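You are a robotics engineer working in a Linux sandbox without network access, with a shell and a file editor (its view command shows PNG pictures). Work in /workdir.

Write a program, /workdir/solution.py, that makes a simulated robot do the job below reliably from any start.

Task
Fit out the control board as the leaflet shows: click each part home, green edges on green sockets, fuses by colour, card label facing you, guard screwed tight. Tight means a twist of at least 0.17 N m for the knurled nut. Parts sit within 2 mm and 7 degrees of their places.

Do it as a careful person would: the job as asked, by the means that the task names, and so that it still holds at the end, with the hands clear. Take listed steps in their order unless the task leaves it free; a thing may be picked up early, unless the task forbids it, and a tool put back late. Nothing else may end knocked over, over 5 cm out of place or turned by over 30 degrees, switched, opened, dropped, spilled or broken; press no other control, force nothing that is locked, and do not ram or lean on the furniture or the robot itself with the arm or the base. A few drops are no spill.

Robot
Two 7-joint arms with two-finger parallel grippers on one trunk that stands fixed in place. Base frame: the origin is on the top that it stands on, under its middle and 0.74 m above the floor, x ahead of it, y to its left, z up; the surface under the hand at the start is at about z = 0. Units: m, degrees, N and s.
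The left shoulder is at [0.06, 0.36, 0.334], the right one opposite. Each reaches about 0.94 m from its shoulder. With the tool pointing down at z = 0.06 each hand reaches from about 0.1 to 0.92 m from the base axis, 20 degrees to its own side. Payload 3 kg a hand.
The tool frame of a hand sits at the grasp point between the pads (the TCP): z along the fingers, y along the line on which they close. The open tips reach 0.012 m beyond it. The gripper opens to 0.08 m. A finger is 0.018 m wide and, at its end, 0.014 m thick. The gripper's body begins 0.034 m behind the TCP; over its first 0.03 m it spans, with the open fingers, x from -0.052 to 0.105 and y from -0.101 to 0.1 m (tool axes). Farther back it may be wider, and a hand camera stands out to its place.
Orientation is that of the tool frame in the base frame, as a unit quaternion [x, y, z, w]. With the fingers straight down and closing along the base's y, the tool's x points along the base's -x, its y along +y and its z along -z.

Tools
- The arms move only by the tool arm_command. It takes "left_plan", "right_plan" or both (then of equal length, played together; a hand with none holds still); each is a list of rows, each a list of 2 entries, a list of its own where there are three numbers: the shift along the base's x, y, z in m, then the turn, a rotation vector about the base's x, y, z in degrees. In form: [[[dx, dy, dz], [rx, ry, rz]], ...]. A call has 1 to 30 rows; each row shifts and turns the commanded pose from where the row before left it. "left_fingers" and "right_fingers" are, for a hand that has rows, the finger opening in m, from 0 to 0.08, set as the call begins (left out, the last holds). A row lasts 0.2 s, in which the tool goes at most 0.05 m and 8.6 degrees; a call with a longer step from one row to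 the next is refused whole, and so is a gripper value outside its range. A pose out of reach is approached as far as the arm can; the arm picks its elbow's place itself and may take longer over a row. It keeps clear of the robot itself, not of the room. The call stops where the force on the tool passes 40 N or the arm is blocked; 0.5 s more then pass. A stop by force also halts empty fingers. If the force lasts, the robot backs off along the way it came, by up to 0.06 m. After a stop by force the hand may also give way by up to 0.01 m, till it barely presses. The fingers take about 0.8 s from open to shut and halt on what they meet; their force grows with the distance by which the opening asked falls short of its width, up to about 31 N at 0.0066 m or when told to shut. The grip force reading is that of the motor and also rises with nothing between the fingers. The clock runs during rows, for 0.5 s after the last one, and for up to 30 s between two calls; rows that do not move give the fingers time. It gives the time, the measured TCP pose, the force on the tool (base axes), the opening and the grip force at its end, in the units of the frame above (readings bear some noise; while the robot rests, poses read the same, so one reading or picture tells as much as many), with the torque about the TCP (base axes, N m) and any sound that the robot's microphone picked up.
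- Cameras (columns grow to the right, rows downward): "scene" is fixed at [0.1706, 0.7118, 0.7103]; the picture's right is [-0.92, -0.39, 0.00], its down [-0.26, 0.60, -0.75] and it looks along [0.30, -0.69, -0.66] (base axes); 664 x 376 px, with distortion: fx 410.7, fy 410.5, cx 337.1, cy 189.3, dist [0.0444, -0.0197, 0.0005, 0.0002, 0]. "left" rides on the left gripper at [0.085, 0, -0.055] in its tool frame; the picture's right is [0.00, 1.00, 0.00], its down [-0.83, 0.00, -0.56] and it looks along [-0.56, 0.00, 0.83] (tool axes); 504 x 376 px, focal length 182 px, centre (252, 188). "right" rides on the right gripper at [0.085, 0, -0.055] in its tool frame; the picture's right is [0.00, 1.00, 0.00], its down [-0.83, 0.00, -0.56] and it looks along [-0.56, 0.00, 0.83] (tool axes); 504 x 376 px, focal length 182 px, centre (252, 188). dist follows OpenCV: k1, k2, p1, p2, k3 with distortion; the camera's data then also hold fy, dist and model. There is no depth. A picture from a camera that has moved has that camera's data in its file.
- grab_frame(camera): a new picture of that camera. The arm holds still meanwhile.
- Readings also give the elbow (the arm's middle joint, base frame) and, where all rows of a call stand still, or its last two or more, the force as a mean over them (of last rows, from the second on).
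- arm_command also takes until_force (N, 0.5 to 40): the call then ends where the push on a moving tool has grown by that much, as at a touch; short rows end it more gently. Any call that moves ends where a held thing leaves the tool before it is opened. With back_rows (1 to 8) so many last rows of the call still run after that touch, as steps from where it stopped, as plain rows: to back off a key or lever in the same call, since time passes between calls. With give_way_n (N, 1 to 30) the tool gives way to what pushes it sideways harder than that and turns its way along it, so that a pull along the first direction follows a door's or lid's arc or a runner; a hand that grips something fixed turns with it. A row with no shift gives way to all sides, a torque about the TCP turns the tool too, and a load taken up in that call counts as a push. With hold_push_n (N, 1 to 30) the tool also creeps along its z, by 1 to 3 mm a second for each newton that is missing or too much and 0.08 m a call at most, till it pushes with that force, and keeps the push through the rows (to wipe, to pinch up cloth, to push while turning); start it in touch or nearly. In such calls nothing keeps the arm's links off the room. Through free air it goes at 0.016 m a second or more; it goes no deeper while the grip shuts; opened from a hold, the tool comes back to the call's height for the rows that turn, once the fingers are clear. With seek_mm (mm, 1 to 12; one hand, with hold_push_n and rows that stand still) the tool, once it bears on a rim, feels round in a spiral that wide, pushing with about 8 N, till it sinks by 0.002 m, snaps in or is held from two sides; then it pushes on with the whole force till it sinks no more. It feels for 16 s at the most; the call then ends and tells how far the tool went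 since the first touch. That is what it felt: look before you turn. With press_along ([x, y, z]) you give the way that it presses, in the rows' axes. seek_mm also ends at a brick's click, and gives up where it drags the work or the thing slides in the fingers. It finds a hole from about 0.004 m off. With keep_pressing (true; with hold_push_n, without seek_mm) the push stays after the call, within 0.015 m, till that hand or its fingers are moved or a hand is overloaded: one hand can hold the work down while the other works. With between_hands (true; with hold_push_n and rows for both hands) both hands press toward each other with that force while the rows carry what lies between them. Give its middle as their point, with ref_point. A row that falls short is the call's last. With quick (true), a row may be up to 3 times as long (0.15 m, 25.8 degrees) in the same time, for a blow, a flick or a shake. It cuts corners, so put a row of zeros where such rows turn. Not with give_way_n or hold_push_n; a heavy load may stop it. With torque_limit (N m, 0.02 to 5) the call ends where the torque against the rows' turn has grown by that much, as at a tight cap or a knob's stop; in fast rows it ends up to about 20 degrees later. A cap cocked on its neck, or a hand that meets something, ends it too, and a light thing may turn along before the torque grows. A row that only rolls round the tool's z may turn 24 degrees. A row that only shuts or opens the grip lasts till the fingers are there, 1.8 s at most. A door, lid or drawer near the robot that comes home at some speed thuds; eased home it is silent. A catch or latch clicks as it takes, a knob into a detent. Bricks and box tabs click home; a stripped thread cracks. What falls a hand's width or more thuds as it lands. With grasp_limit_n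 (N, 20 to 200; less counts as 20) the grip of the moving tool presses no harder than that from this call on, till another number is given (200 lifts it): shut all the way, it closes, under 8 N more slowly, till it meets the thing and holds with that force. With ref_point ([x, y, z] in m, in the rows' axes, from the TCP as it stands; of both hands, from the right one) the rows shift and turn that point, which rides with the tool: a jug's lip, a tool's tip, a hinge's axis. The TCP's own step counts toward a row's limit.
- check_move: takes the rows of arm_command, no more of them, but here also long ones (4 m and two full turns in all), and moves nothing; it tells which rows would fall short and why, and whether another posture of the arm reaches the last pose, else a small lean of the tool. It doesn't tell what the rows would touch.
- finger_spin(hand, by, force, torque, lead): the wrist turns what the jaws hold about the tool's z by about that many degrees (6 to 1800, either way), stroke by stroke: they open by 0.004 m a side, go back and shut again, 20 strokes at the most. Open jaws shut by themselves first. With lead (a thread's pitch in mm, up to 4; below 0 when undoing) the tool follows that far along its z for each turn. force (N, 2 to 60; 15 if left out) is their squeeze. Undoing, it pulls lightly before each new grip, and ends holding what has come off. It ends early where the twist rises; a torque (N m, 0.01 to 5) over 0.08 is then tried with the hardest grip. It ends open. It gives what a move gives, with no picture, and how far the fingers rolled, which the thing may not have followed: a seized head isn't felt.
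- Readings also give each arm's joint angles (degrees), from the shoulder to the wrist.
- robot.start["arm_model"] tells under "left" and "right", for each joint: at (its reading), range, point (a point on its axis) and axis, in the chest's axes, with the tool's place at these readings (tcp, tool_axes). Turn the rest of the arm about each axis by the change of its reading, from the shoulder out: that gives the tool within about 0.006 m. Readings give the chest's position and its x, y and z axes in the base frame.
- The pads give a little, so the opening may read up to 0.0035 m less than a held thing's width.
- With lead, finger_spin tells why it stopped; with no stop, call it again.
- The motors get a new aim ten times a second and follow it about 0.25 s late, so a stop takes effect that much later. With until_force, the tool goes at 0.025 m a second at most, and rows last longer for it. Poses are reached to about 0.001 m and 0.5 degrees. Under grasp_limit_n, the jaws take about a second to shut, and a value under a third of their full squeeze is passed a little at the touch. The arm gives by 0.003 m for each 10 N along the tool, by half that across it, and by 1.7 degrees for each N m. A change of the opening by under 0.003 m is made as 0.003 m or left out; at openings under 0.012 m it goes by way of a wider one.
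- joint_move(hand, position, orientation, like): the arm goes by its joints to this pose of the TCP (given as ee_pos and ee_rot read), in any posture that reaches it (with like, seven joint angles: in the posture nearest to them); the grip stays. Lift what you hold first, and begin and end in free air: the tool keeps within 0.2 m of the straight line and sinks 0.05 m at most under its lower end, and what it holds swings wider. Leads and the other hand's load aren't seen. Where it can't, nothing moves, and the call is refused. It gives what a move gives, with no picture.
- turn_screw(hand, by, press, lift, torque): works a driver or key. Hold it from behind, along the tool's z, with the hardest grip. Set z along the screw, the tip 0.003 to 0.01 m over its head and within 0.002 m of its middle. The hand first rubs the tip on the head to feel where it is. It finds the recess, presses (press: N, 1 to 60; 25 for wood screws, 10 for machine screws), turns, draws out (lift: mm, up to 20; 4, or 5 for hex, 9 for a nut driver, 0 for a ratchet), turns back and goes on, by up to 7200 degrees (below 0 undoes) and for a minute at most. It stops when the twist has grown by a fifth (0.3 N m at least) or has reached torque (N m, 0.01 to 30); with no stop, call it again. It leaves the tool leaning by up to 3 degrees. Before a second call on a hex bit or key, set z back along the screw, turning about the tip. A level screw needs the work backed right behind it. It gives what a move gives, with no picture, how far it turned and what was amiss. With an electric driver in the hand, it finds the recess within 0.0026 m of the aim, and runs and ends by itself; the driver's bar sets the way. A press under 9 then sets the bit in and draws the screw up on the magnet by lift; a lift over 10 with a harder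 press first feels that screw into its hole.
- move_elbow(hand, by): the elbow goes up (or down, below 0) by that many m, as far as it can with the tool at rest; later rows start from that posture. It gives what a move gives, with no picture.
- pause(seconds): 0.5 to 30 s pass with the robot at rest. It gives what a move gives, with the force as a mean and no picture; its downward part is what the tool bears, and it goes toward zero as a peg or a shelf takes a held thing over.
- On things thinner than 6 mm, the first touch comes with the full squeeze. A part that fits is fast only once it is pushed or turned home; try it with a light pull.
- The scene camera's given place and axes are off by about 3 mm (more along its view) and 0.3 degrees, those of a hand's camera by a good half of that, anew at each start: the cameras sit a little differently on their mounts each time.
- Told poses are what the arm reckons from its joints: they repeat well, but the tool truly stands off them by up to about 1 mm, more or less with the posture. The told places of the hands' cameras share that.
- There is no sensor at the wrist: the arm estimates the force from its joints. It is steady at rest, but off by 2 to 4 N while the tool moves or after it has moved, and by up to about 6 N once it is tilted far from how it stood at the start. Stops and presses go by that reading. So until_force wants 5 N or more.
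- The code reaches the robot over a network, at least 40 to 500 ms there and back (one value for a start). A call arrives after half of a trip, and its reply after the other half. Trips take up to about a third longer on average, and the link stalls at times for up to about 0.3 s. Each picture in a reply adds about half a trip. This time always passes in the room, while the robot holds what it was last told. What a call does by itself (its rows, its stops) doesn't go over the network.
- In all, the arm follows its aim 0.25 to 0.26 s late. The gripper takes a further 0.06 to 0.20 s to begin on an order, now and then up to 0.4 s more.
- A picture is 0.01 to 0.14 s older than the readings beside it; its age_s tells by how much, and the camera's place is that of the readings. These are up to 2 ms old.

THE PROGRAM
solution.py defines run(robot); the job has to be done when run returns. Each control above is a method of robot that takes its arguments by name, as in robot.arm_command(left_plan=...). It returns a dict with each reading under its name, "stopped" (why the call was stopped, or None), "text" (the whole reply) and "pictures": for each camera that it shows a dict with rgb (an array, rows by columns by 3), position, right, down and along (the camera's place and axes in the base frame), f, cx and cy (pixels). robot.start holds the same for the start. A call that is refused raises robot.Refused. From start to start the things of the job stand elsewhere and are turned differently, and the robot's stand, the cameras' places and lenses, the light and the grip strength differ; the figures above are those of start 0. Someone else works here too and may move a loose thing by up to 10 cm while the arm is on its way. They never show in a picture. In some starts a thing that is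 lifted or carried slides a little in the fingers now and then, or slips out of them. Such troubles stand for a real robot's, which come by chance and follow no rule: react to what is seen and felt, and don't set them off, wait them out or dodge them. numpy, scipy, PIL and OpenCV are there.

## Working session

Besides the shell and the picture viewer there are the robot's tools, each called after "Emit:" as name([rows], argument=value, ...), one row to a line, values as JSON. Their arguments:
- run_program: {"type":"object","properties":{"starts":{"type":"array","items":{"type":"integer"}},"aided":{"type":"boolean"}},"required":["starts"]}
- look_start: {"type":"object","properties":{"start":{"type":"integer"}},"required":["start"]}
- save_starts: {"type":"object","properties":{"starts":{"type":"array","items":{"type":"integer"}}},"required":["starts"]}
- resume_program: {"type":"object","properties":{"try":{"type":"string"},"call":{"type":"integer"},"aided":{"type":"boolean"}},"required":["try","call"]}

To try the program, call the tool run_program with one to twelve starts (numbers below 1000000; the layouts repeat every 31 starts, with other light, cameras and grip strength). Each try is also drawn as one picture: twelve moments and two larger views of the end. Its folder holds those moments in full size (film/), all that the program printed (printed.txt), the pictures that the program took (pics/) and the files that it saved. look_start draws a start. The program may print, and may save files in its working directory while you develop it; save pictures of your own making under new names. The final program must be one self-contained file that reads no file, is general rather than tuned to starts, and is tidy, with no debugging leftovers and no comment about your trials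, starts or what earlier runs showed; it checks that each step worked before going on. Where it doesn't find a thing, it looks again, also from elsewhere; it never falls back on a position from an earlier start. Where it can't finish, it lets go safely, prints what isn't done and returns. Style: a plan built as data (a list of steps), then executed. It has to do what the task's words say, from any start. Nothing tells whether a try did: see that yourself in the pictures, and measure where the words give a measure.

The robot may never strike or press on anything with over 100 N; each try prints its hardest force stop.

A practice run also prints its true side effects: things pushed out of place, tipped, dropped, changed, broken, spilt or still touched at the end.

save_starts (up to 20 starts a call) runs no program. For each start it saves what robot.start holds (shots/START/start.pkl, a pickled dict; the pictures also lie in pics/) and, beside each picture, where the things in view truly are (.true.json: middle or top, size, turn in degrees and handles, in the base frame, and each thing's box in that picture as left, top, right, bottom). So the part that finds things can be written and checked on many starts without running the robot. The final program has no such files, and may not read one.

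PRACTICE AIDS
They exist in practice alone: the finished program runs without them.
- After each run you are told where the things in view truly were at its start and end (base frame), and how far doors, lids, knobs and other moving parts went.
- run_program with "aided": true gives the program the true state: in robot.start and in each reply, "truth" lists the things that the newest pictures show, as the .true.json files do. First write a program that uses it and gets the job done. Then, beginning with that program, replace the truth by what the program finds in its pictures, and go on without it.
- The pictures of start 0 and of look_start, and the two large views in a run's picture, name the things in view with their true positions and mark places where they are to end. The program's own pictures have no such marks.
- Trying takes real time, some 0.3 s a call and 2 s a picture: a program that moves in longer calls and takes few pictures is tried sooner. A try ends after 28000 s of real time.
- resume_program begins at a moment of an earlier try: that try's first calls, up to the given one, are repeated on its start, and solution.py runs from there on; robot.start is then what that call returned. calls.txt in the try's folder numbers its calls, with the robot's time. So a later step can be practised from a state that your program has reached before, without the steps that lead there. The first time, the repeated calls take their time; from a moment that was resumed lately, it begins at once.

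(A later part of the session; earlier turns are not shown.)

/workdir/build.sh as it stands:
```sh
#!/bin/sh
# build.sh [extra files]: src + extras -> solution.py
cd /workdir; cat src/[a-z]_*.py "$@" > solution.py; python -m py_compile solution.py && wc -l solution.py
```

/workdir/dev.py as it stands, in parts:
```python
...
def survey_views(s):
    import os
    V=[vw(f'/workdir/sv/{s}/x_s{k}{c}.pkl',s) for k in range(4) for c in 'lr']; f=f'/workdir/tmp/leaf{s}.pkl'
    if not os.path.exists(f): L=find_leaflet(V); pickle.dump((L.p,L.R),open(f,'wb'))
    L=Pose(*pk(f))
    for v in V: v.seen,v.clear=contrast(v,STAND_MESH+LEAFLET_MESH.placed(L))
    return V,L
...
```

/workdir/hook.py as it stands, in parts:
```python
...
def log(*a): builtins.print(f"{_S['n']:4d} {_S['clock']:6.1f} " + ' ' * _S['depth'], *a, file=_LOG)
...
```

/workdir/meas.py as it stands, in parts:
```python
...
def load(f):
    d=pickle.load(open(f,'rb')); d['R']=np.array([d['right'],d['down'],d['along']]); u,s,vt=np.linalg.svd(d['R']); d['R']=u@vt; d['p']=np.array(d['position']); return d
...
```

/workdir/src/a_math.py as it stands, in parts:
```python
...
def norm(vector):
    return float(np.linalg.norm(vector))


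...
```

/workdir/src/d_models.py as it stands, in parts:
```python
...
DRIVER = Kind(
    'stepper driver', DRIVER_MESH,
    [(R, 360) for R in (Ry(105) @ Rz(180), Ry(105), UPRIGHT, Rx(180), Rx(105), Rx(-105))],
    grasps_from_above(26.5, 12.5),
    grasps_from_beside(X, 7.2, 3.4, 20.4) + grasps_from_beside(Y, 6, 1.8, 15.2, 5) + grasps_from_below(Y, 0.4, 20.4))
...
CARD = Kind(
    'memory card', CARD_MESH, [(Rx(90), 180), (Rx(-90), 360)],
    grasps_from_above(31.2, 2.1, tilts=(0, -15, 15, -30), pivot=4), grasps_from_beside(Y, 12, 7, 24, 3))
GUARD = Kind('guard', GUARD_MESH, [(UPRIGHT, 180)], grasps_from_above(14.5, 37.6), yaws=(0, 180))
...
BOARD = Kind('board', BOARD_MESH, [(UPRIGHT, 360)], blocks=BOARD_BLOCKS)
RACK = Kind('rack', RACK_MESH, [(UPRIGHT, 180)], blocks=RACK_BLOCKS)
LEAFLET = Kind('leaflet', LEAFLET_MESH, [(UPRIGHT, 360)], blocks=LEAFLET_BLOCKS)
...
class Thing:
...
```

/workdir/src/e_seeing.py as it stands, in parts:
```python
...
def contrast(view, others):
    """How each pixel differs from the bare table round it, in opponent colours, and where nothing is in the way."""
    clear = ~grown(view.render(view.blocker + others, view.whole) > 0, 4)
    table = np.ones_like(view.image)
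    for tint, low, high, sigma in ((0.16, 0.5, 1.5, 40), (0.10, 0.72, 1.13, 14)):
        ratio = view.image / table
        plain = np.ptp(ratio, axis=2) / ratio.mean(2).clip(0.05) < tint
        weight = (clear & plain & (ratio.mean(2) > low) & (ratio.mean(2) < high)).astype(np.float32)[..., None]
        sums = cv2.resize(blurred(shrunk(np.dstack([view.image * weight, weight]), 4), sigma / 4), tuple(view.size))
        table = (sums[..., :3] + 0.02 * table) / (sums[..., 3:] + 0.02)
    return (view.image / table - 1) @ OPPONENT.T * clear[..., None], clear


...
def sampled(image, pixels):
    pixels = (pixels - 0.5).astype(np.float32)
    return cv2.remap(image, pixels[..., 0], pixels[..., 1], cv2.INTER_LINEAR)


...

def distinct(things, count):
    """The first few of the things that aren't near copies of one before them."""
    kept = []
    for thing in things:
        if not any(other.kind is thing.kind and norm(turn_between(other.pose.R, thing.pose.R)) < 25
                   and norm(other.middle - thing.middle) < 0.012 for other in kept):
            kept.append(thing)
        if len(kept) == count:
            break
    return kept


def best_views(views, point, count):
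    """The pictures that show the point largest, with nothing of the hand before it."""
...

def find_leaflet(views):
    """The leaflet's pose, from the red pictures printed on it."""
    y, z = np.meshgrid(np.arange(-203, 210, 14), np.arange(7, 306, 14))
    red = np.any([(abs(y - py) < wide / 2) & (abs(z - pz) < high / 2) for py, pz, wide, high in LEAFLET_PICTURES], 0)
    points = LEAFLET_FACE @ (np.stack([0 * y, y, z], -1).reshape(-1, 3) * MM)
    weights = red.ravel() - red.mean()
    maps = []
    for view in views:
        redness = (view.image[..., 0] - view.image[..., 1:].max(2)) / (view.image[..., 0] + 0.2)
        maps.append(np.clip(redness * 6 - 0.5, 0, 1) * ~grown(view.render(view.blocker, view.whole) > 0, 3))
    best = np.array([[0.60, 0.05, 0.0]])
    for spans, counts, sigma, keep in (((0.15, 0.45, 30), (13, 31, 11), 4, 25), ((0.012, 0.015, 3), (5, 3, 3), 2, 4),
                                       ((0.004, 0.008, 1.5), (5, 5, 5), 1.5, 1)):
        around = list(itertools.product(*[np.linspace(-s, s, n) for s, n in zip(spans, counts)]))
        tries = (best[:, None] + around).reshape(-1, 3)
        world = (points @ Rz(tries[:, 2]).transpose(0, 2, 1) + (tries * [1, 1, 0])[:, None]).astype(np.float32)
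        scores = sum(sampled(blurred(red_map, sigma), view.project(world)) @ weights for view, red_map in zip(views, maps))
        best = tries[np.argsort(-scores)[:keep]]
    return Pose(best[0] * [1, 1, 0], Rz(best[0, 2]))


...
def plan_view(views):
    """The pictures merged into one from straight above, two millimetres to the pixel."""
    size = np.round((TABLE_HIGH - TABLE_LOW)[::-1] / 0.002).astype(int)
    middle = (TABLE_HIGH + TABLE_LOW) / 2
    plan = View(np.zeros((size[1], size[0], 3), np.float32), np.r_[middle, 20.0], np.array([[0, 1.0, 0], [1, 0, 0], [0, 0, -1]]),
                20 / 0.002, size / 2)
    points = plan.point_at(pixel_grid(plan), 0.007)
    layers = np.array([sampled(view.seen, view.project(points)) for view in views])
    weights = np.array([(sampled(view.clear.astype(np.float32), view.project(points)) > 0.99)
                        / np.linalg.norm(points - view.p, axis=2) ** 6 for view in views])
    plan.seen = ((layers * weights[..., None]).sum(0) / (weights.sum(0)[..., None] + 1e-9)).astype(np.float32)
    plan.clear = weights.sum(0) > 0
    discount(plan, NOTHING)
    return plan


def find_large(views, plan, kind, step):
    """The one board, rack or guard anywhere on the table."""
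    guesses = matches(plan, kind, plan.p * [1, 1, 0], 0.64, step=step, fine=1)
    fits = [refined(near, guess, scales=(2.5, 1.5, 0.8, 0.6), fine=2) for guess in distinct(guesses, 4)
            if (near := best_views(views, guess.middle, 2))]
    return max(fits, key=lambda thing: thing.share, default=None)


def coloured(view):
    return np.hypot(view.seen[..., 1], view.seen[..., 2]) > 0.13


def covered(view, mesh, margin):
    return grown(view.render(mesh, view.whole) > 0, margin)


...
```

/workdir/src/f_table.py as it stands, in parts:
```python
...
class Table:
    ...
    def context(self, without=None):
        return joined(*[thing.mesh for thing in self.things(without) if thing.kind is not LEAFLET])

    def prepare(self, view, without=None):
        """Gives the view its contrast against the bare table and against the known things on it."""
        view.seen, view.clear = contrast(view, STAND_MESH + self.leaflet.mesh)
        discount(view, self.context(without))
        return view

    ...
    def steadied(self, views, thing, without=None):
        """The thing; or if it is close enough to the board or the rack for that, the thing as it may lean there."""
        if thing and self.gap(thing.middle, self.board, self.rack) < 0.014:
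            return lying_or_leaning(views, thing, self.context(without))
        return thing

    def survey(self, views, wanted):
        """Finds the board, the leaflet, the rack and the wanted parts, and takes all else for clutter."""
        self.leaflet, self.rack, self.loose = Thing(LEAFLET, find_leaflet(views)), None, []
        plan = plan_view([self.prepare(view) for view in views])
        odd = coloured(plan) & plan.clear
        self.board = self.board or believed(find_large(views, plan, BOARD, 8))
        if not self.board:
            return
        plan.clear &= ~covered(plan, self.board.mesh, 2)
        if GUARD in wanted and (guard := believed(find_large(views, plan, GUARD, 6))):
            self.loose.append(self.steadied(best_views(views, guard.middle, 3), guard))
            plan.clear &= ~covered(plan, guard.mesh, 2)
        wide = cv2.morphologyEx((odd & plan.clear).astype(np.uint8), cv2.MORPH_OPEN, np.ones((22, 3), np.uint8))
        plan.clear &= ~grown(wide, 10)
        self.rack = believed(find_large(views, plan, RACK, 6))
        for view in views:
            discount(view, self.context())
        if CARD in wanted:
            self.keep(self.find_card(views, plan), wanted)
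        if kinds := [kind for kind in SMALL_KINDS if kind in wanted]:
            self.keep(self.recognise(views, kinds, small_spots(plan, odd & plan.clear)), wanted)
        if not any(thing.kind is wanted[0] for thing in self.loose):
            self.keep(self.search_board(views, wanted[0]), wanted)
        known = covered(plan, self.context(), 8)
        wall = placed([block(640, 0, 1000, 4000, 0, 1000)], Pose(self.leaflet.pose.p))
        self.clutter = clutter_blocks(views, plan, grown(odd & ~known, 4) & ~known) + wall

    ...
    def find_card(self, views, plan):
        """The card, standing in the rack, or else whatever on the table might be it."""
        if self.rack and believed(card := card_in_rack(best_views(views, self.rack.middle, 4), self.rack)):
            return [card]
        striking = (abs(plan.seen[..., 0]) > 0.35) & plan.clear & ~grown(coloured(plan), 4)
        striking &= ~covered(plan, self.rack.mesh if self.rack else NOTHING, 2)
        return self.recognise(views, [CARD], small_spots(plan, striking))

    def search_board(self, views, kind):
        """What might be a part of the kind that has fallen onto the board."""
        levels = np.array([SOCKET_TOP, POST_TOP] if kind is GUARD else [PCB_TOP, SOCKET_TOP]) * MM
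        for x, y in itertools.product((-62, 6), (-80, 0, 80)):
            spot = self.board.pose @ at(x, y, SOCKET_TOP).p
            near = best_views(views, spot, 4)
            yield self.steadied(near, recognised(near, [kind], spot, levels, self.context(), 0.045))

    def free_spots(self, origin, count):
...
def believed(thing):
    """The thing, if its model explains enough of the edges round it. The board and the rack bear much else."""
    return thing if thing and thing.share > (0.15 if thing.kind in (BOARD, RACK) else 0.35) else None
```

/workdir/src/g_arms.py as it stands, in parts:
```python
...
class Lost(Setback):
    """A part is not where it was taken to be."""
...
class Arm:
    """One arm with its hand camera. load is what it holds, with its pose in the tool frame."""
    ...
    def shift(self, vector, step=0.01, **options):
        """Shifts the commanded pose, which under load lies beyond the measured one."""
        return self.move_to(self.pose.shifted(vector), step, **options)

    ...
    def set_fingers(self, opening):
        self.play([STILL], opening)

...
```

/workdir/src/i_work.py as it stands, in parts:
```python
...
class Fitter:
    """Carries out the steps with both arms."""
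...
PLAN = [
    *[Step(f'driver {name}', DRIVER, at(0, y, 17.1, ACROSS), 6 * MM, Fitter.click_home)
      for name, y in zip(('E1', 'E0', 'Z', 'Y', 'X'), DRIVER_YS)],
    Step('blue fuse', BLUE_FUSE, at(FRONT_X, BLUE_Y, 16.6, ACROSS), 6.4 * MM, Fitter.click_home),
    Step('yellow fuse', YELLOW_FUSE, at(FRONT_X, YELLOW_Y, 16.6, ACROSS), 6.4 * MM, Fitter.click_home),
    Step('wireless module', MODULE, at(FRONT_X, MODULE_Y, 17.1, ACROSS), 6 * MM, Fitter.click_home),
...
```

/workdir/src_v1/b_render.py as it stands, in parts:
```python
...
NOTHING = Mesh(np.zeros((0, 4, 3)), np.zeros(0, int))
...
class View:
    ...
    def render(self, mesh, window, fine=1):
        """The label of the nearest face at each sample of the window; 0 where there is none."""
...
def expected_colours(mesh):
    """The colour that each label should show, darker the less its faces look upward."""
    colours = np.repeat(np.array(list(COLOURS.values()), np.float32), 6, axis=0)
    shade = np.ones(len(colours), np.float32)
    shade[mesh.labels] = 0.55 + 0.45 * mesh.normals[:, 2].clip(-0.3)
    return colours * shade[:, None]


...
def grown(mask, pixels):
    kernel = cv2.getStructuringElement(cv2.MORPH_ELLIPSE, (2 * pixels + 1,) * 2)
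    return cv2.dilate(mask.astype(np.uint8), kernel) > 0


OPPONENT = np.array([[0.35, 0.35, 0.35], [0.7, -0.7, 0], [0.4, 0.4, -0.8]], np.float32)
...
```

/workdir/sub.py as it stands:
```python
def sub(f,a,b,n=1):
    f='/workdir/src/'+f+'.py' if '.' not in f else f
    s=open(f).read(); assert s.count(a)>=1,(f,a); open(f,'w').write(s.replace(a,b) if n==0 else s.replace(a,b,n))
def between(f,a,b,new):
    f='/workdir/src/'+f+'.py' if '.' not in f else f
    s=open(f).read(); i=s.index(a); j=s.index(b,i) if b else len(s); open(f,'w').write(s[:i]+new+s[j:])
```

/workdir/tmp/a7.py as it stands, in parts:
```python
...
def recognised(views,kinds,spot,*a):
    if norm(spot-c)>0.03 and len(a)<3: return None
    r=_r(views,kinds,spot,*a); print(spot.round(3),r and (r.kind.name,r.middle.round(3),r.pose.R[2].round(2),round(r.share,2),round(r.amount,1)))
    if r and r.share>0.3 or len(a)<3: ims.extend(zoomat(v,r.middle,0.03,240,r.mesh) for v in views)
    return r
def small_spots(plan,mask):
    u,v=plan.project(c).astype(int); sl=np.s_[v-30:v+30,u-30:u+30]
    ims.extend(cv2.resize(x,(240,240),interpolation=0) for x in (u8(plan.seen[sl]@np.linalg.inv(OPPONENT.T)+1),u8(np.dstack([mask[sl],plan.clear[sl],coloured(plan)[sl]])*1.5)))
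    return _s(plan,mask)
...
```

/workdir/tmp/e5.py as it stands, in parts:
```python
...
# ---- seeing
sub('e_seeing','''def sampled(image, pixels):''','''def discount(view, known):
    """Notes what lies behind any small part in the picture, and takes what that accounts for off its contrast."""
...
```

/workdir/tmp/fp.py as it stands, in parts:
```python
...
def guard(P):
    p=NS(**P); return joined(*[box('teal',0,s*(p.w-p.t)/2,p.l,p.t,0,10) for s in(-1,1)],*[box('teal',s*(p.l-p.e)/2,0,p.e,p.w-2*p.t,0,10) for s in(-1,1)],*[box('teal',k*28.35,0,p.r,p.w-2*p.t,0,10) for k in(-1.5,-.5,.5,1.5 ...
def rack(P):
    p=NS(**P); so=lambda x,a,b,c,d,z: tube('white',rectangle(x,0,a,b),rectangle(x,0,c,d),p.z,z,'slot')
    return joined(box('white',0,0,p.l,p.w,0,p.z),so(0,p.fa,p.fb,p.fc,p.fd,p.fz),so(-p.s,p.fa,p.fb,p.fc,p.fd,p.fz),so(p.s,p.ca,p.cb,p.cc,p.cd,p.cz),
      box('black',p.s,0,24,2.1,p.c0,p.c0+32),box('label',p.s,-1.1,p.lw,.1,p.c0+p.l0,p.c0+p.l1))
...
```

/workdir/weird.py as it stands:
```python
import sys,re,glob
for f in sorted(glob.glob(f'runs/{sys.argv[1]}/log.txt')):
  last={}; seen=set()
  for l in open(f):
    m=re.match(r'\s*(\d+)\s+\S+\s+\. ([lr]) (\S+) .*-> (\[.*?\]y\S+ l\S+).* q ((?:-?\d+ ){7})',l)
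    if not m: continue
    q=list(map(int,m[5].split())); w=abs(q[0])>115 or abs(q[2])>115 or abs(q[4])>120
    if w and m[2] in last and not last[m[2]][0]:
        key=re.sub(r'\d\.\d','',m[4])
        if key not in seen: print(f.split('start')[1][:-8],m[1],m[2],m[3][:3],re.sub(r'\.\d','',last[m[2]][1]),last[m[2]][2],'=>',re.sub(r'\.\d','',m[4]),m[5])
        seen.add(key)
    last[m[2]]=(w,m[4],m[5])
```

```bash
cd /workdir && grep -h "found leaflet" runs/025_start60/log.txt | cut -c1-80; grep -h "found leaflet" runs/025_start{45,61,35,31}/log.txt | cut -c1-80
```

```text
  30   37.5     found leaflet[635.0 20.0 132.0]h4 up[0. 0. 1.] s1.00
  94  164.7     found leaflet[639.0 28.0 132.0]h7 up[0. 0. 1.] s1.00
 158  289.1     found leaflet[639.0 28.0 132.0]h7 up[0. 0. 1.] s1.00
 283  525.6     found leaflet[639.0 28.0 132.0]h7 up[0. 0. 1.] s1.00
 480  903.9     found leaflet[639.0 28.0 132.0]h7 up[0. 0. 1.] s1.00
 709 1344.5     found leaflet[434.0 27.0 132.0]h-34 up[0. 0. 1.] s1.00
 749 1425.5     found leaflet[434.0 54.0 132.0]h-32 up[0. 0. 1.] s1.00
 787 1492.4     found leaflet[434.0 50.0 132.0]h-34 up[0. 0. 1.] s1.00
 827 1563.4     found leaflet[434.0 54.0 132.0]h-34 up[0. 0. 1.] s1.00
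 867 1634.3     found leaflet[434.0 50.0 132.0]h-34 up[0. 0. 1.] s1.00
  30   41.4     found leaflet[548.0 151.0 132.0]h-1 up[0. 0. 1.] s1.00
 147  278.3     found leaflet[548.0 151.0 132.0]h-1 up[0. 0. 1.] s1.00
 334  629.2     found leaflet[548.0 151.0 132.0]h-1 up[0. 0. 1.] s1.00
 623 1167.5     found leaflet[548.0 151.0 132.0]h-1 up[0. 0. 1.] s1.00
 675 1270.9     found leaflet[548.0 151.0 132.0]h0 up[0. 0. 1.] s1.00
 727 1374.6     found leaflet[548.0 151.0 132.0]h-1 up[0. 0. 1.] s1.00
 779 1477.5     found leaflet[548.0 151.0 132.0]h0 up[0. 0. 1.] s1.00
 831 1581.0     found leaflet[548.0 151.0 132.0]h-1 up[0. 0. 1.] s1.00
  30   47.2     found leaflet[611.0 -44.0 132.0]h3 up[0. 0. 1.] s1.00
 215  451.7     found leaflet[611.0 -44.0 132.0]h3 up[0. 0. 1.] s1.00
 323  683.8     found leaflet[611.0 -44.0 132.0]h3 up[0. 0. 1.] s1.00
 453  941.5     found leaflet[611.0 -44.0 132.0]h3 up[0. 0. 1.] s1.00
 570 1205.6     found leaflet[611.0 -44.0 132.0]h3 up[0. 0. 1.] s1.00
 622 1307.2     found leaflet[611.0 -44.0 132.0]h3 up[0. 0. 1.] s1.00
 679 1430.0     found leaflet[611.0 -44.0 132.0]h3 up[0. 0. 1.] s1.00
 736 1552.5     found leaflet[611.0 -44.0 132.0]h3 up[0. 0. 1.] s1.00
 793 1674.2     found leaflet[611.0 -44.0 132.0]h3 up[0. 0. 1.] s1.00
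  30   40.8     found leaflet[527.0 192.0 132.0]h0 up[0. 0. 1.] s1.00
 378  744.8     found leaflet[529.0 189.0 132.0]h-1 up[0. 0. 1.] s1.00
 430  845.5     found leaflet[529.0 189.0 132.0]h-1 up[0. 0. 1.] s1.00
 482  945.8     found leaflet[527.0 189.0 132.0]h0 up[0. 0. 1.] s1.00
 534 1046.2     found leaflet[529.0 189.0 132.0]h-1 up[0. 0. 1.] s1.00
 586 1146.4     found leaflet[529.0 189.0 132.0]h-1 up[0. 0. 1.] s1.00
  30   35.5     found leaflet[608.0 189.0 132.0]h-9 up[0. 0. 1.] s1.00
 331  603.5     found leaflet[608.0 189.0 132.0]h-10 up[0. 0. 1.] s1.00
```

View /workdir/tmp/m.png

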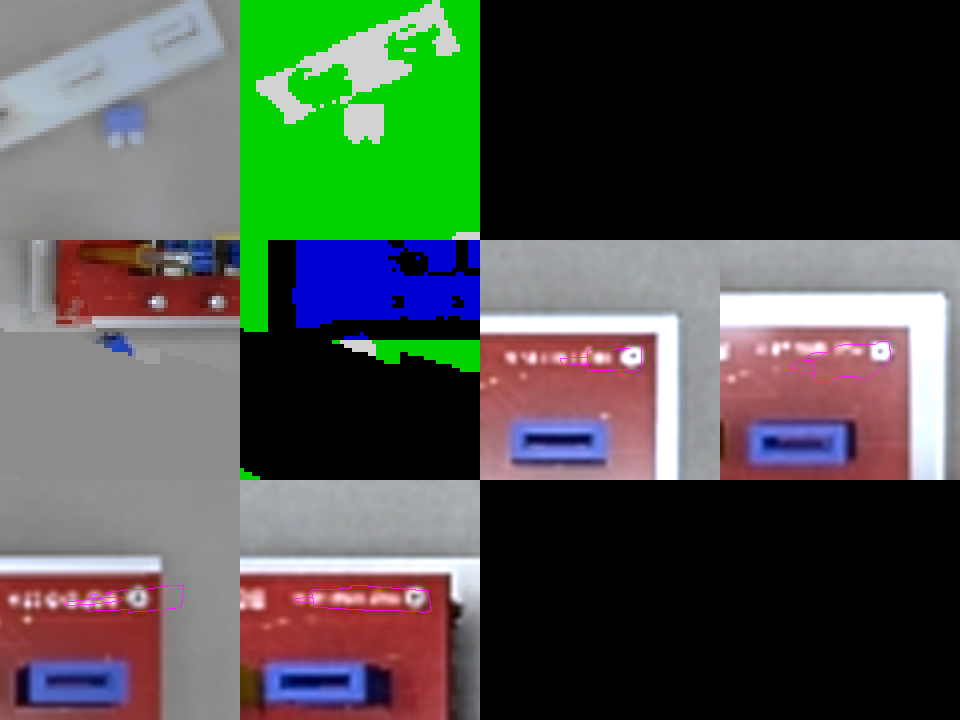

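```bash
cd /workdir && cat > tmp/e6.py <<'E'
import sys; sys.path.insert(0,'/workdir')
from sub import *
sub('e_seeing','''def find_leaflet(views):
    """The leaflet's pose, from the red pictures printed on it."""''','''def find_leaflet(views, others):
    """The leaflet's pose, from the red pictures printed on it; the other things' red doesn't count."""''')
sub('e_seeing',"~grown(view.render(view.blocker, view.whole) > 0, 3))\n    best","~covered(view, view.blocker + others, 3))\n    best")
sub('e_seeing',"((0.15, 0.45, 30), (13, 31, 11), 4, 25)","((0.1, 0.45, 24), (11, 31, 9), 4, 25)")
sub('e_seeing',"clear = ~grown(view.render(view.blocker + others, view.whole) > 0, 4)","clear = ~covered(view, view.blocker + others, 4)")
sub('e_seeing',"layers = np.array([sampled(view.seen,","layers = np.array([sampled(view.odd,")
sub('e_seeing','''def distinct(things, count):''','''def colours_agree(views, thing):
    """Whether the pictures have the thing's own tints where it lies, rather than those of what is behind it."""
    tints = ((expected_colours(thing.mesh) - 1) @ OPPONENT.T)[:, 1:]
    with_it = without = 0
    for view in views:
        labels = view.render(thing.mesh, view.whole)
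        seen = view.seen[labels > 0, 1:]
        with_it += norm(seen - tints[labels[labels > 0]])
        without += norm(seen - view.behind[labels > 0, 1:])
    return with_it < 0.75 * without


def distinct(things, count):''')
between('f_table',"        self.leaflet, self.rack, self.loose =","        if CARD in wanted:",'''        self.rack, self.loose = None, []
        self.leaflet = Thing(LEAFLET, find_leaflet(views, self.context()))
        plan = plan_view([self.prepare(view) for view in views])
        odd = coloured(plan) & plan.clear
        self.board = self.board or believed(find_large(views, plan, BOARD, 8))
        if not self.board:
            return
        aside = covered(plan, self.board.mesh, 2)
        plan.clear &= ~aside
        if GUARD in wanted and (guard := believed(find_large(views, plan, GUARD, 6))):
            self.loose.append(self.steadied(best_views(views, guard.middle, 3), guard))
            aside |= covered(plan, guard.mesh, 2)
        aside |= grown(cv2.morphologyEx((odd & ~aside).astype(np.uint8), cv2.MORPH_OPEN, np.ones((26, 3), np.uint8)), 10)
        plan.clear &= ~aside
        self.rack = believed(find_large(views, plan, RACK, 6))
        plan = plan_view([self.prepare(view) for view in views])
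        plan.clear &= ~aside
''')
sub('f_table',"small_spots(plan, odd & plan.clear)), wanted)","small_spots(plan, coloured(plan) & plan.clear)), wanted)")
sub('f_table','''        striking &= ~covered(plan, self.rack.mesh if self.rack else NOTHING, 2)
''','')
sub('f_table','''            yield self.steadied(near, recognised(near, [kind], spot, levels, self.context(), 0.045))
''','''            found = self.steadied(near, recognised(near, [kind], spot, levels, self.context(), 0.045))
            if found and colours_agree(near, found):
                yield found
''')
sub('dev.py','find_leaflet(V)','find_leaflet(V,NOTHING)')
E
python tmp/e6.py; cat > chaos.py <<'E'

# ================= forced drops (development only)
import random
_rng = random.Random()
_C = dict(mode=None)
_carry = Fitter.carry_out
def _carry_out(self, step, wanted):
    p = 0.12 if step.kind is DRIVER else 0.5
    _C['mode'] = _rng.choice(['board', 'travel']) if _rng.random() < p else None
    return _carry(self, step, wanted)
Fitter.carry_out = _carry_out
def _drop(arm):
    _C['mode'] = None; name = arm.load.kind.name; arm.load = None
    arm.set_fingers(arm.opening + 0.01); log('DROP', name); arm.set_fingers(0)
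    raise Lost(f'the {name} slipped (forced)')
_swing = Arm.swing
def _swing2(self, posture):
    if self.load and _C['mode'] == 'travel' and _rng.random() < 0.6:
        _swing(self, self.joints + _rng.uniform(0.1, 0.8) * (posture - self.joints)); _drop(self)
    return _swing(self, posture)
Arm.swing = _swing2
_aim = Fitter.aim
def _aim2(self, arm, step):
    r = _aim(self, arm, step)
    if _C['mode'] == 'board':
        arm.shift((_rng.uniform(-0.02, 0.02), _rng.uniform(-0.02, 0.02), 0.015)); _drop(arm)
    return r
Fitter.aim = _aim2
for _s in PLAN: _s.action = getattr(Fitter, _s.action.__name__)
E
./build.sh hook.py; export OMP_NUM_THREADS=1; timeout 560 python tmp/t8.py '025_start[34][35]' 2 > tmp/o1.txt 2>&1 & timeout 560 python tmp/t8.py '025_start6[01]' 657 163 > tmp/o2.txt 2>&1; wait; cat tmp/o1.txt tmp/o2.txt | cut -c1-250
```

```text
2011 solution.py
33 2 step 0 8 [] t59
35 2 step 0 8 [] t63
45 2 step 0 8 [] t73
60 2 step 0 8 [] t57
60 657 step 5 16 [] t38
61 2 step 0 8 [] t61
61 163 step 2 16 [] t57
```

Emit:
run_program(starts=[64,67,71,78], aided=true)

```text
start 64: the program ran to its end; ended at 2087 s after 1180 calls; force stops 2, the hardest at 73 N; side effects: none; picture: runs/027_start64/film.png
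truly, at the start (base frame, m): driver guard middle [0.509, -0.313, 0.005], turned -173.0 degrees; stepper driver middle [0.248, 0.232, 0.008], turned -112.0 degrees; stepper driver middle [0.13, -0.122, 0.008], turned -101.0 degrees; stepper driver middle [0.238, 0.29, 0.008], turned 33.0 degrees; stepper driver middle [0.458, 0.268, 0.008], turned 16.0 degrees; fuse middle [0.368, -0.259, 0.002], turned -117.0 degrees; fuse middle [0.323, -0.207, 0.002], turned 125.0 degrees; wireless module middle [0.427, 0.214, 0.007], turned 22.0 degrees; knurled nut middle [0.226, -0.175, 0.007], turned 178.0 degrees; leaflet middle [0.639, 0.06, 0.133], turned -99.0 degrees; slot rack middle [0.276, -0.271, 0.009], turned -89.0 degrees
truly, at the end (base frame, m): driver guard middle [0.343, -0.009, 0.051], turned -90.0 degrees; stepper driver middle [0.343, -0.038, 0.029], turned -90.0 degrees; stepper driver middle [0.343, -0.01, 0.029], turned -90.0 degrees; stepper driver middle [0.343, 0.018, 0.029], turned -90.0 degrees; stepper driver middle [0.343, -0.066, 0.029], turned -90.0 degrees; stepper driver middle [0.343, 0.046, 0.029], turned -90.0 degrees; fuse middle [0.285, 0.062, 0.026], turned -90.0 degrees; fuse middle [0.285, 0.028, 0.026], turned -90.0 degrees; wireless module middle [0.285, -0.018, 0.024], turned -91.0 degrees; memory card middle [0.285, -0.072, 0.03], turned -90.0 degrees; knurled nut middle [0.343, 0.075, 0.063], turned 40.0 degrees; knurled nut middle [0.343, -0.095, 0.063], turned -175.0 degrees; cross brace middle [0.35, -0.855, 0.005], turned -82.0 degrees; ring gear middle [0.185, -0.9, 0.008], turned -90.0 degrees; sun gear middle [0.35, -0.965, 0.034], turned -80.0 degrees; cracked gear middle [0.3, 0.43, 0.012], turned -90.0 degrees
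85 driver E0: the stepper driver slipped out of the right hand
409 blue fuse: the blue fuse slipped out of the left hand
462 blue fuse: the blue fuse slipped out of the left hand
565 yellow fuse: the yellow fuse slipped out of the left hand
616 yellow fuse: the yellow fuse slipped out of the left hand
681 yellow fuse: the yellow fuse slipped out of the left hand
779 wireless module: the wireless module slipped out of the right hand
1026 left nut: the knurled nut slipped out of the right hand

start 67: the program ran to its end; ended at 1705 s after 868 calls; force stops 2, the hardest at 40 N; side effects: none; picture: runs/027_start67/film.png
truly, at the start (base frame, m): driver guard middle [0.335, -0.412, 0.005], turned 172.0 degrees; stepper driver middle [0.2, 0.274, 0.008], turned -22.0 degrees; stepper driver middle [0.052, 0.081, 0.008], turned -120.0 degrees; stepper driver middle [0.206, 0.004, 0.008], turned 125.0 degrees; stepper driver middle [0.2, 0.114, 0.008], turned -108.0 degrees; stepper driver middle [0.166, -0.058, 0.008], turned -134.0 degrees; fuse middle [0.238, -0.179, 0.002], turned 102.0 degrees; fuse middle [0.317, -0.144, 0.003], turned -10.0 degrees; wireless module middle [0.136, 0.244, 0.007], turned 69.0 degrees; knurled nut middle [0.303, -0.265, 0.007], turned -55.0 degrees; knurled nut middle [0.423, -0.122, 0.007], turned -165.0 degrees; leaflet middle [0.581, -0.027, 0.133], turned -92.0 degrees
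truly, at the end (base frame, m): driver guard middle [0.343, -0.009, 0.051], turned -90.0 degrees; stepper driver middle [0.343, 0.018, 0.029], turned -90.0 degrees; stepper driver middle [0.343, 0.046, 0.029], turned -90.0 degrees; stepper driver middle [0.343, -0.066, 0.029], turned -90.0 degrees; stepper driver middle [0.343, -0.038, 0.029], turned -90.0 degrees; stepper driver middle [0.343, -0.01, 0.029], turned -90.0 degrees; fuse middle [0.285, 0.062, 0.026], turned 90.0 degrees; fuse middle [0.285, 0.028, 0.026], turned 90.0 degrees; wireless module middle [0.285, -0.018, 0.024], turned -90.0 degrees; memory card middle [0.285, -0.072, 0.031], turned -90.0 degrees; knurled nut middle [0.343, -0.095, 0.063], turned -85.0 degrees; knurled nut middle [0.343, 0.075, 0.063], turned -169.0 degrees; clamp knob middle [0.32, 0.568, 0.099], turned -90.0 degrees; gear guard middle [0.32, 0.589, 0.088], turned -90.0 degrees; new gear middle [0.32, 0.568, 0.072], turned -82.0 degrees; scrap tray middle [0.33, 0.78, 0.014], turned -90.0 degrees
145 driver Z: the stepper driver is no longer where it was
305 driver X: the right hand did not get hold of the stepper driver
501 yellow fuse: the yellow fuse slipped out of the left hand

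start 71: the program ran to its end; ended at 1455 s after 927 calls; force stops 3, the hardest at 73 N; side effects: none; picture: runs/027_start71/film.png
truly, at the start (base frame, m): driver guard middle [0.369, -0.15, 0.005], turned -79.0 degrees; stepper driver middle [0.46, 0.122, 0.008], turned -18.0 degrees; stepper driver middle [0.187, 0.165, 0.008], turned -146.0 degrees; stepper driver middle [0.451, 0.016, 0.008], turned 105.0 degrees; stepper driver middle [0.319, 0.408, 0.008], turned 125.0 degrees; stepper driver middle [0.175, 0.239, 0.008], turned -86.0 degrees; fuse middle [0.17, -0.14, 0.002], turned -17.0 degrees; fuse middle [0.181, 0.064, 0.002], turned -2.0 degrees; wireless module middle [0.489, 0.304, 0.007], turned 180.0 degrees; memory card middle [0.224, -0.188, 0.021], turned -99.0 degrees; knurled nut middle [0.194, -0.002, 0.007], turned 59.0 degrees; knurled nut middle [0.092, -0.002, 0.007], turned -164.0 degrees; leaflet middle [0.626, 0.091, 0.133], turned -87.0 degrees
truly, at the end (base frame, m): driver guard middle [0.344, 0.09, 0.051], turned -90.0 degrees; stepper driver middle [0.343, 0.034, 0.029], turned -90.0 degrees; stepper driver middle [0.343, 0.146, 0.029], turned -90.0 degrees; stepper driver middle [0.343, 0.09, 0.029], turned -90.0 degrees; stepper driver middle [0.343, 0.118, 0.029], turned -90.0 degrees; fuse middle [0.285, 0.162, 0.026], turned 90.0 degrees; fuse middle [0.285, 0.128, 0.027], turned -90.0 degrees; wireless module middle [0.285, 0.082, 0.024], turned -90.0 degrees; memory card middle [0.285, 0.028, 0.031], turned -90.0 degrees; knurled nut middle [0.343, 0.005, 0.063], turned -97.0 degrees; knurled nut middle [0.343, 0.175, 0.068], turned -37.0 degrees; ring gear middle [0.185, -0.8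, 0.008], turned -90.0 degrees; cross brace middle [0.35, -0.755, 0.005], turned -82.0 degrees; sun gear middle [0.35, -0.865, 0.034], turned -80.0 degrees; cracked gear middle [0.3, 0.53, 0.012], turned -90.0 degrees; scrap tray middle [0.33, 0.88, 0.014], turned -90.0 degrees
147 driver E0: the stepper driver does not click home
699 left nut: the knurled nut slipped out of the right hand
747 left nut: the knurled nut is no longer where it was
794 left nut: the knurled nut is no longer where it was
841 left nut: the knurled nut is no longer where it was
882 left nut: no knurled nut is found within reach
925 left nut: the knurled nut is no longer where it was
927 Not done: left nut

start 78: the program ran to its end; ended at 2050 s after 1149 calls; force stops 1, the hardest at 63 N; side effects: none; picture: runs/027_start78/film.png
truly, at the start (base frame, m): driver guard middle [0.372, -0.196, 0.005], turned -77.0 degrees; stepper driver middle [0.051, 0.212, 0.008], turned -156.0 degrees; stepper driver middle [0.388, 0.029, 0.008], turned -96.0 degrees; stepper driver middle [0.171, -0.085, 0.008], turned -119.0 degrees; stepper driver middle [0.353, 0.075, 0.008], turned -11.0 degrees; stepper driver middle [0.235, 0.195, 0.008], turned 64.0 degrees; fuse middle [0.278, -0.21, 0.002], turned -134.0 degrees; fuse middle [0.275, -0.12, 0.002], turned -33.0 degrees; wireless module middle [0.404, 0.286, 0.007], turned 116.0 degrees; memory card middle [0.155, -0.266, 0.021], turned -116.0 degrees; knurled nut middle [0.414, 0.1, 0.007], turned -136.0 degrees; knurled nut middle [0.068, -0.041, 0.007], turned -91.0 degrees; leaflet middle [0.561, -0.052, 0.133], turned -88.0 degrees; slot rack middle [0.177, -0.221, 0.009], turned -116.0 degrees
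truly, at the end (base frame, m): driver guard middle [0.293, 0.04, 0.051], turned -90.0 degrees; stepper driver middle [0.293, 0.096, 0.029], turned -90.0 degrees; stepper driver middle [0.293, 0.012, 0.029], turned -90.0 degrees; stepper driver middle [0.293, 0.04, 0.029], turned -90.0 degrees; stepper driver middle [0.293, -0.016, 0.029], turned -90.0 degrees; stepper driver middle [0.293, 0.068, 0.029], turned -90.0 degrees; fuse middle [0.235, 0.112, 0.027], turned 90.0 degrees; fuse middle [0.235, 0.078, 0.026], turned 90.0 degrees; wireless module middle [0.235, 0.032, 0.023], turned -91.0 degrees; memory card middle [0.235, -0.022, 0.03], turned -89.0 degrees; knurled nut middle [0.293, -0.045, 0.063], turned 88.0 degrees; knurled nut middle [0.293, 0.125, 0.063], turned 80.0 degrees; clamp knob middle [0.27, 0.618, 0.099], turned -90.0 degrees; gear guard middle [0.27, 0.639, 0.088], turned -90.0 degrees; new gear middle [0.27, 0.618, 0.072], turned -82.0 degrees; cross brace middle [0.3, -0.805, 0.005], turned -82.0 degrees
297 blue fuse: the blue fuse slipped out of the left hand
397 yellow fuse: the yellow fuse slipped out of the left hand
450 yellow fuse: the yellow fuse slipped out of the left hand
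502 yellow fuse: the yellow fuse slipped out of the left hand
554 yellow fuse: the yellow fuse slipped out of the left hand
707 memory card: the right hand did not get hold of the memory card
759 memory card: the left hand did not get hold of the memory card
823 memory card: the memory card is no longer where it was
```

```bash
cd /workdir && cat > sh.sh <<'E'
#!/bin/sh
# sh.sh run from to [width]
awk -v a=$2 -v b=$3 '$1>=a && $1<=b' runs/$1/log.txt | grep -v -E "  found |\. pic|best_way [a-z]+ |recover|fetch|reach_in [lr]" | sed -E "s/\['stops so far[^]]*\]//; s/ +/ /g; s/arm_c //; s/stopped in //; s/\((left|right) hand\)//; s/the force on the tool changed by as much.*/TOUCH/; s/ cpu [0-9.]+//; s/stepper //g; s/.head pan[^]]*\].,? ?//; s/ T [-0-9.]+//; s/ \[\]//; s/ along=\[0, 0, -1\]//; s/ q( -?[0-9]+){7}//" | cut -d' ' -f2,4- | cut -c1-${4:-150}
E
grep -h -E "passed|over 40|blocked|leant|force on the tool [^c]" runs/027_*/log.txt | sed -E 's/ +/ /g; s/ q( -?[0-9]+){7}//' | cut -c1-260; grep -h -c REFUSED runs/027_*/log.txt; python weird.py '027_*' | head -10 | cut -c1-200
```

```text
 462 798.3 . l arm_c 9 -> [368.4 -259.6 15.0]y-27 l-4,-7 F [-1.1, 0.8, 2.3] T 0.07 op 0.0 33.1 stopped in row 2 (left hand): the force on the tool passed its limit at 73 N (the readings are from after the stop) 
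 681 1199.0 . l arm_c 8 -> [346.2 -191.4 14.9]y-122 l-7,4 F [1.1, 0.5, 0.7] T 0.01 op 0.0 32.8 stopped in row 2 (left hand): the force on the tool passed its limit at 51 N (the readings are from after the stop) 
 129 267.7 . r arm_c 14 force=6 -> [168.1 -55.6 14.3]y46 l-11,11 F [-0.4, -2.0, -1.1] T -0.07 op 0.0328 0.0 stopped in row 14 (right hand): the force on the tool passed its limit at 40 N (the readings are from after the stop) 
 659 1293.1 . r arm_c 11 force=6 -> [285.0 -72.4 59.1]y-70 l-14,-5 F [-1.3, -0.9, -0.5] T 0.12 op 0.0013 43.1 stopped in row 5 (right hand): the force on the tool passed its limit at 40 N (the readings are from after the stop) 
 132 202.8 . l arm_c 2 -> [342.7 60.9 42.2]y90 l2,-0 F [-0.4, 3.3, 11.3] T 0.03 op 0.0122 31.0 stopped in row 2 (left hand): the force on the tool passed its limit at 61 N (the readings are from after the stop) 
 138 209.5 . l arm_c 7 force=6 -> [342.7 61.1 47.0]y110 l1,0 F [0.3, -2.0, 0.4] T -0.15 op 0.0122 31.2 stopped in row 4 (left hand): the force on the tool passed its limit at 40 N (the readings are from after the stop) 
 146 218.9 . l arm_c 2 -> [343.1 61.3 41.3]y90 l1,0 F [-0.7, -2.1, 2.4] T -0.14 op 0.0122 31.1 stopped in row 2 (left hand): the force on the tool passed its limit at 73 N (the readings are from after the stop) 
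 397 658.0 . l arm_c 9 -> [282.7 -111.9 15.3]y-123 l-7,5 F [-0.3, -1.0, 1.4] T 0.02 op 0.0 23.8 stopped in row 2 (left hand): the force on the tool passed its limit at 63 N (the readings are from after the stop) 
 691 1205.8 . r arm_c 12 -> [142.8 -199.7 100.9]y-144 l7,3 F [-0.6, -1.7, 0.7] T -0.08 op 0.0139 0.0 stopped in row 9 (right hand): the arm was blocked (arm near the robot's body) 
4
4
1
7
64 840 l joi [582 127 289]y-58 l-62,-9 -6 5 17 130 81 57 -103  => [439 -194 290]y-90 l-90,-0 14 21 34 122 125 55 -156 
64 1089 l joi [351 33 246]y-2 l-33,48 12 4 16 133 49 81 2  => [440 -195 129]y90 l-90,-0 14 45 32 115 121 58 8 
67 639 r arm [239 -57 109]y175 l12,-12 8 1 37 163 -85 0 -45  => [160 -216 95]y-108 l3,-1 3 -4 43 168 -162 -13 -43 
67 644 r joi [284 -102 75]y-40 l9,-8 14 15 50 158 92 -15 9  => [156 -225 93]y-100 l-15,3 9 18 62 161 144 -31 28 
67 678 r arm [335 -412 73]y-8 l-0,-0 -82 -6 85 174 43 9 -32  => [335 -412 39]y-8 l0,0 -103 -30 117 165 88 26 -63 
78 682 r joi [247 -146 97]y-23 l8,-10 2 2 67 164 114 -9 -23  => [162 -251 94]y-117 l-13,7 -7 19 69 163 143 -30 35 
78 691 r arm [159 -106 114]y173 l17,3 10 -2 28 172 -98 -17 -35  => [142 -199 100]y-144 l7,3 6 -6 30 172 -137 -15 -43 
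```

```bash
cd /workdir && ./sh.sh 027_start78 385 397; ./sh.sh 027_start78 440 450; ./sh.sh 027_start64 398 409;  ./sh.sh 027_start67 491 501
```

```text
385 . r joint 0 -> [501.0 -316.4 264.2]y12 l-4,-1 F [0.0, -0.3, -0.8] op 0.0141 0.1 
386 . r joint 0 -> [250.0 -620.2 377.0]y-63 l3,-4 F [0.1, -1.9, 0.2] op 0.0141 0.1 
387 . r joint 0 -> [240.4 -709.3 329.9]y-60 l0,-0 F [2.6, -0.3, 0.5] op 0.0141 0.0 
387 travel left [283.8 -104.8 73.1]y-123 l-7,4 0.0295 .
388 . l joint 0 -> [517.8 356.8 286.3]y-31 l2,-2 F [-2.3, -0.5, 0.8] op 0.0299 0.0 
389 . l joint 0 -> [284.6 -103.6 232.9]y-123 l-7,4 F [-1.9, -2.4, 0.0] op 0.0299 0.0 
390 . l joint 0 -> [283.5 -104.2 73.4]y-123 l-7,4 F [-0.5, -2.1, 0.1] op 0.0299 0.0 
391 look_again left yellow fuse[274.7 -119.1 2.2]h-33 up[0. 1. 0.05] s0.68
392 look_again = yellow fuse[276.3 -119.5 2.5]h-33 up[0. 1. 0.05] s0.79
392 TRUTH fuse [0.275, -0.12, 0.002] -33.0 87 err [1.3 0.5 0.5]
393 . l 3 -> [283.1 -110.3 39.1]y-123 l-7,4 F [-1.9, -0.6, 0.8] op 0.0299 0.0 
394 . l 15 force=6 -> [282.2 -111.6 13.4]y-123 l-7,5 F [-0.8, -0.5, 2.8] op 0.0298 0.2 row 15 : TOUCH
395 . l 1 -> [282.5 -111.5 14.8]y-123 l-7,5 F [-1.1, -2.2, 2.5] op 0.0299 0.1 
395 reach_in = True
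396 . l 1 fingers=0.0 -> [282.4 -111.4 14.7]y-123 l-7,5 F [-1.1, -2.2, 2.6] op 0.017 31.1 
397 . l 9 -> [282.7 -111.9 15.3]y-123 l-7,5 F [-0.3, -1.0, 1.4] op 0.0 23.8 row 2 : the force on the tool passed its limit at 63 N (the readings are f
397 PRINT yellow fuse: the yellow fuse slipped out of the left hand
397 travel left [240.0 710.0 330.0]y60 l0,-0
440 . l 1 fingers=0.0295 -> [240.5 710.3 330.2]y60 l0,-0 F [-1.2, -1.5, 1.5] op 0.0293 0.1 
441 . l joint 0 -> [485.4 327.4 239.7]y-30 l-3,-0 F [-1.4, 0.6, 0.7] op 0.0293 0.1 
442 . l joint 0 -> [209.0 -46.8 144.6]y-117 l-3,7 F [-2.4, 0.7, 1.7] op 0.0293 0.0 
443 . l joint 0 -> [285.0 -104.8 72.9]y-122 l-7,5 F [-3.0, -0.4, 0.0] op 0.0293 0.0 
444 look_again left yellow fuse[275.5 -120.0 2.5]h-33 up[0. 1. 0.05] s0.78
445 look_again = yellow fuse[277.1 -120.2 2.6]h-33 up[0. 1. 0.05] s0.81
445 TRUTH fuse [0.276, -0.12, 0.002] -33.0 87 err [1.1 -0.2 0.6]
446 . l 3 -> [283.7 -111.1 38.1]y-123 l-7,4 F [-1.1, 0.0, 3.3] op 0.0293 0.0 
447 . l 14 force=6 -> [282.4 -111.5 13.3]y-123 l-7,4 F [-0.5, 0.1, 0.8] op 0.0293 0.1 row 14 : TOUCH
448 . l 1 -> [282.3 -111.6 14.5]y-123 l-7,4 F [-0.8, 0.3, 0.2] op 0.0293 0.1 
448 reach_in = True
449 . l 1 fingers=0.0 -> [282.3 -111.6 14.4]y-123 l-7,4 F [-0.6, 0.2, 0.3] op 0.017 31.2 
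450 . l 8 -> [281.9 -112.0 20.8]y-123 l-7,4 F [-2.4, -0.6, 0.9] op 0.0 22.9 row 2 : the held thing left the tool 
450 PRINT yellow fuse: the yellow fuse slipped out of the left hand
450 travel left [240.0 710.0 330.0]y60 l0,-0
398 . r joint 0 -> [240.1 -709.4 330.2]y-60 l0,0 F [1.2, 1.5, -1.4] op 0.02 0.0 
398 travel left [382.9 -266.5 73.0]y153 l4,7 0.0295 .
399 . l 1 fingers=0.0295 -> [240.5 710.0 330.2]y60 l0,-0 F [-0.7, 1.3, 1.0] op 0.029 0.1 
400 . l joint 0 -> [460.0 441.7 265.9]y-61 l5,19 F [-0.8, 0.5, 0.4] op 0.029 0.0 
401 . l joint 0 -> [379.9 98.5 196.6]y177 l38,13 F [-0.6, 1.3, 0.1] op 0.029 0.0 
402 . l joint 0 -> [382.4 -266.7 72.5]y153 l4,7 F [-0.3, 1.4, -1.0] op 0.029 0.1 
403 look_again left blue fuse[367.8 -258.8 2.2]h-117 up[0. 1. 0.05] s0.76
404 look_again = blue fuse[367.9 -259.3 2.1]h-118 up[0. 1. 0.05] s0.74
404 TRUTH fuse [0.368, -0.259, 0.002] -117.0 87 err [-0.1 -0.3 0.1]
405 . l 3 -> [378.7 -264.8 39.3]y152 l4,7 F [-0.5, 0.8, -0.2] op 0.029 0.2 
406 . l 15 force=6 -> [376.3 -263.4 13.3]y152 l4,7 F [0.4, -0.1, 0.6] op 0.029 0.0 row 15 : TOUCH
407 . l 1 -> [376.6 -263.3 14.3]y152 l4,7 F [0.2, 1.0, 0.5] op 0.029 0.1 
407 reach_in = True
408 . l 1 fingers=0.0 -> [376.6 -263.2 14.4]y152 l3,7 F [0.1, -0.3, 0.2] op 0.0168 42.7 
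409 . l 8 -> [379.8 -265.7 61.4]y152 l3,7 F [-0.4, 0.7, -0.7] op 0.0 33.1 row 7 : the held thing left the tool 
409 PRINT blue fuse: the blue fuse slipped out of the left hand
409 travel left [240.0 710.0 330.0]y60 l0,-0
491 . l 8 force=6 -> [319.9 -199.6 16.0]y-130 l-0,0 F [-0.2, 1.7, -0.4] op 0.0177 42.8 row 7 : TOUCH
492 . l 1 fingers=0.031 -> [319.9 -199.5 15.9]y-130 l0,-0 F [0.3, 0.8, -0.6] op 0.0307 0.1 
493 . l 4 -> [320.4 -199.8 75.5]y-130 l0,0 F [-0.4, -0.6, 0.6] op 0.0307 0.1 
493 best_way = Way(128 left yellow fuse[320.0 -200.0 2.2]h-41 up[0. 1. 0.05] s1.00 w17.5 meet [439.9 258.4 113.1]y-179 l-132,-1 aside None)
493 take left yellow fuse[320.0 -200.0 2.2]h-41 up[0. 1. 0.05] s1.00 .
493 travel left [331.0 -187.1 73.1]y-131 l-6,5 0.0295 .
494 . l joint 0 -> [331.0 -186.9 73.2]y-131 l-6,5 F [-0.9, 0.3, -0.3] op 0.0307 0.1 
495 look_again left yellow fuse[320.0 -200.0 2.2]h-41 up[0. 1. 0.05] s1.00
496 look_again = yellow fuse[321.0 -199.3 2.2]h-40 up[0. 1. 0.05] s0.67
496 TRUTH fuse [0.321, -0.199, 0.002] -40.0 87 err [0.0 -0.3 0.2]
497 . l 3 -> [328.4 -190.4 37.8]y-130 l-6,5 F [-1.2, 0.5, 1.0] op 0.0307 0.0 
498 . l 14 force=6 -> [328.1 -193.1 13.4]y-130 l-6,5 F [-1.4, 2.3, 1.1] op 0.0307 0.0 row 14 : TOUCH
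499 . l 1 -> [328.0 -192.9 14.6]y-130 l-6,5 F [-1.4, 1.2, 0.0] op 0.0307 0.0 
499 reach_in = True
500 . l 1 fingers=0.0 -> [328.0 -192.9 14.5]y-130 l-6,5 F [-1.2, 1.3, 0.1] op 0.0168 43.3 
501 . l 8 -> [330.3 -189.4 63.0]y-130 l-6,5 F [-0.8, 1.2, 0.2] op 0.0 33.8 row 7 : the held thing left the tool 
501 PRINT yellow fuse: the yellow fuse slipped out of the left hand
501 travel left [240.0 710.0 330.0]y60 l0,-0
```

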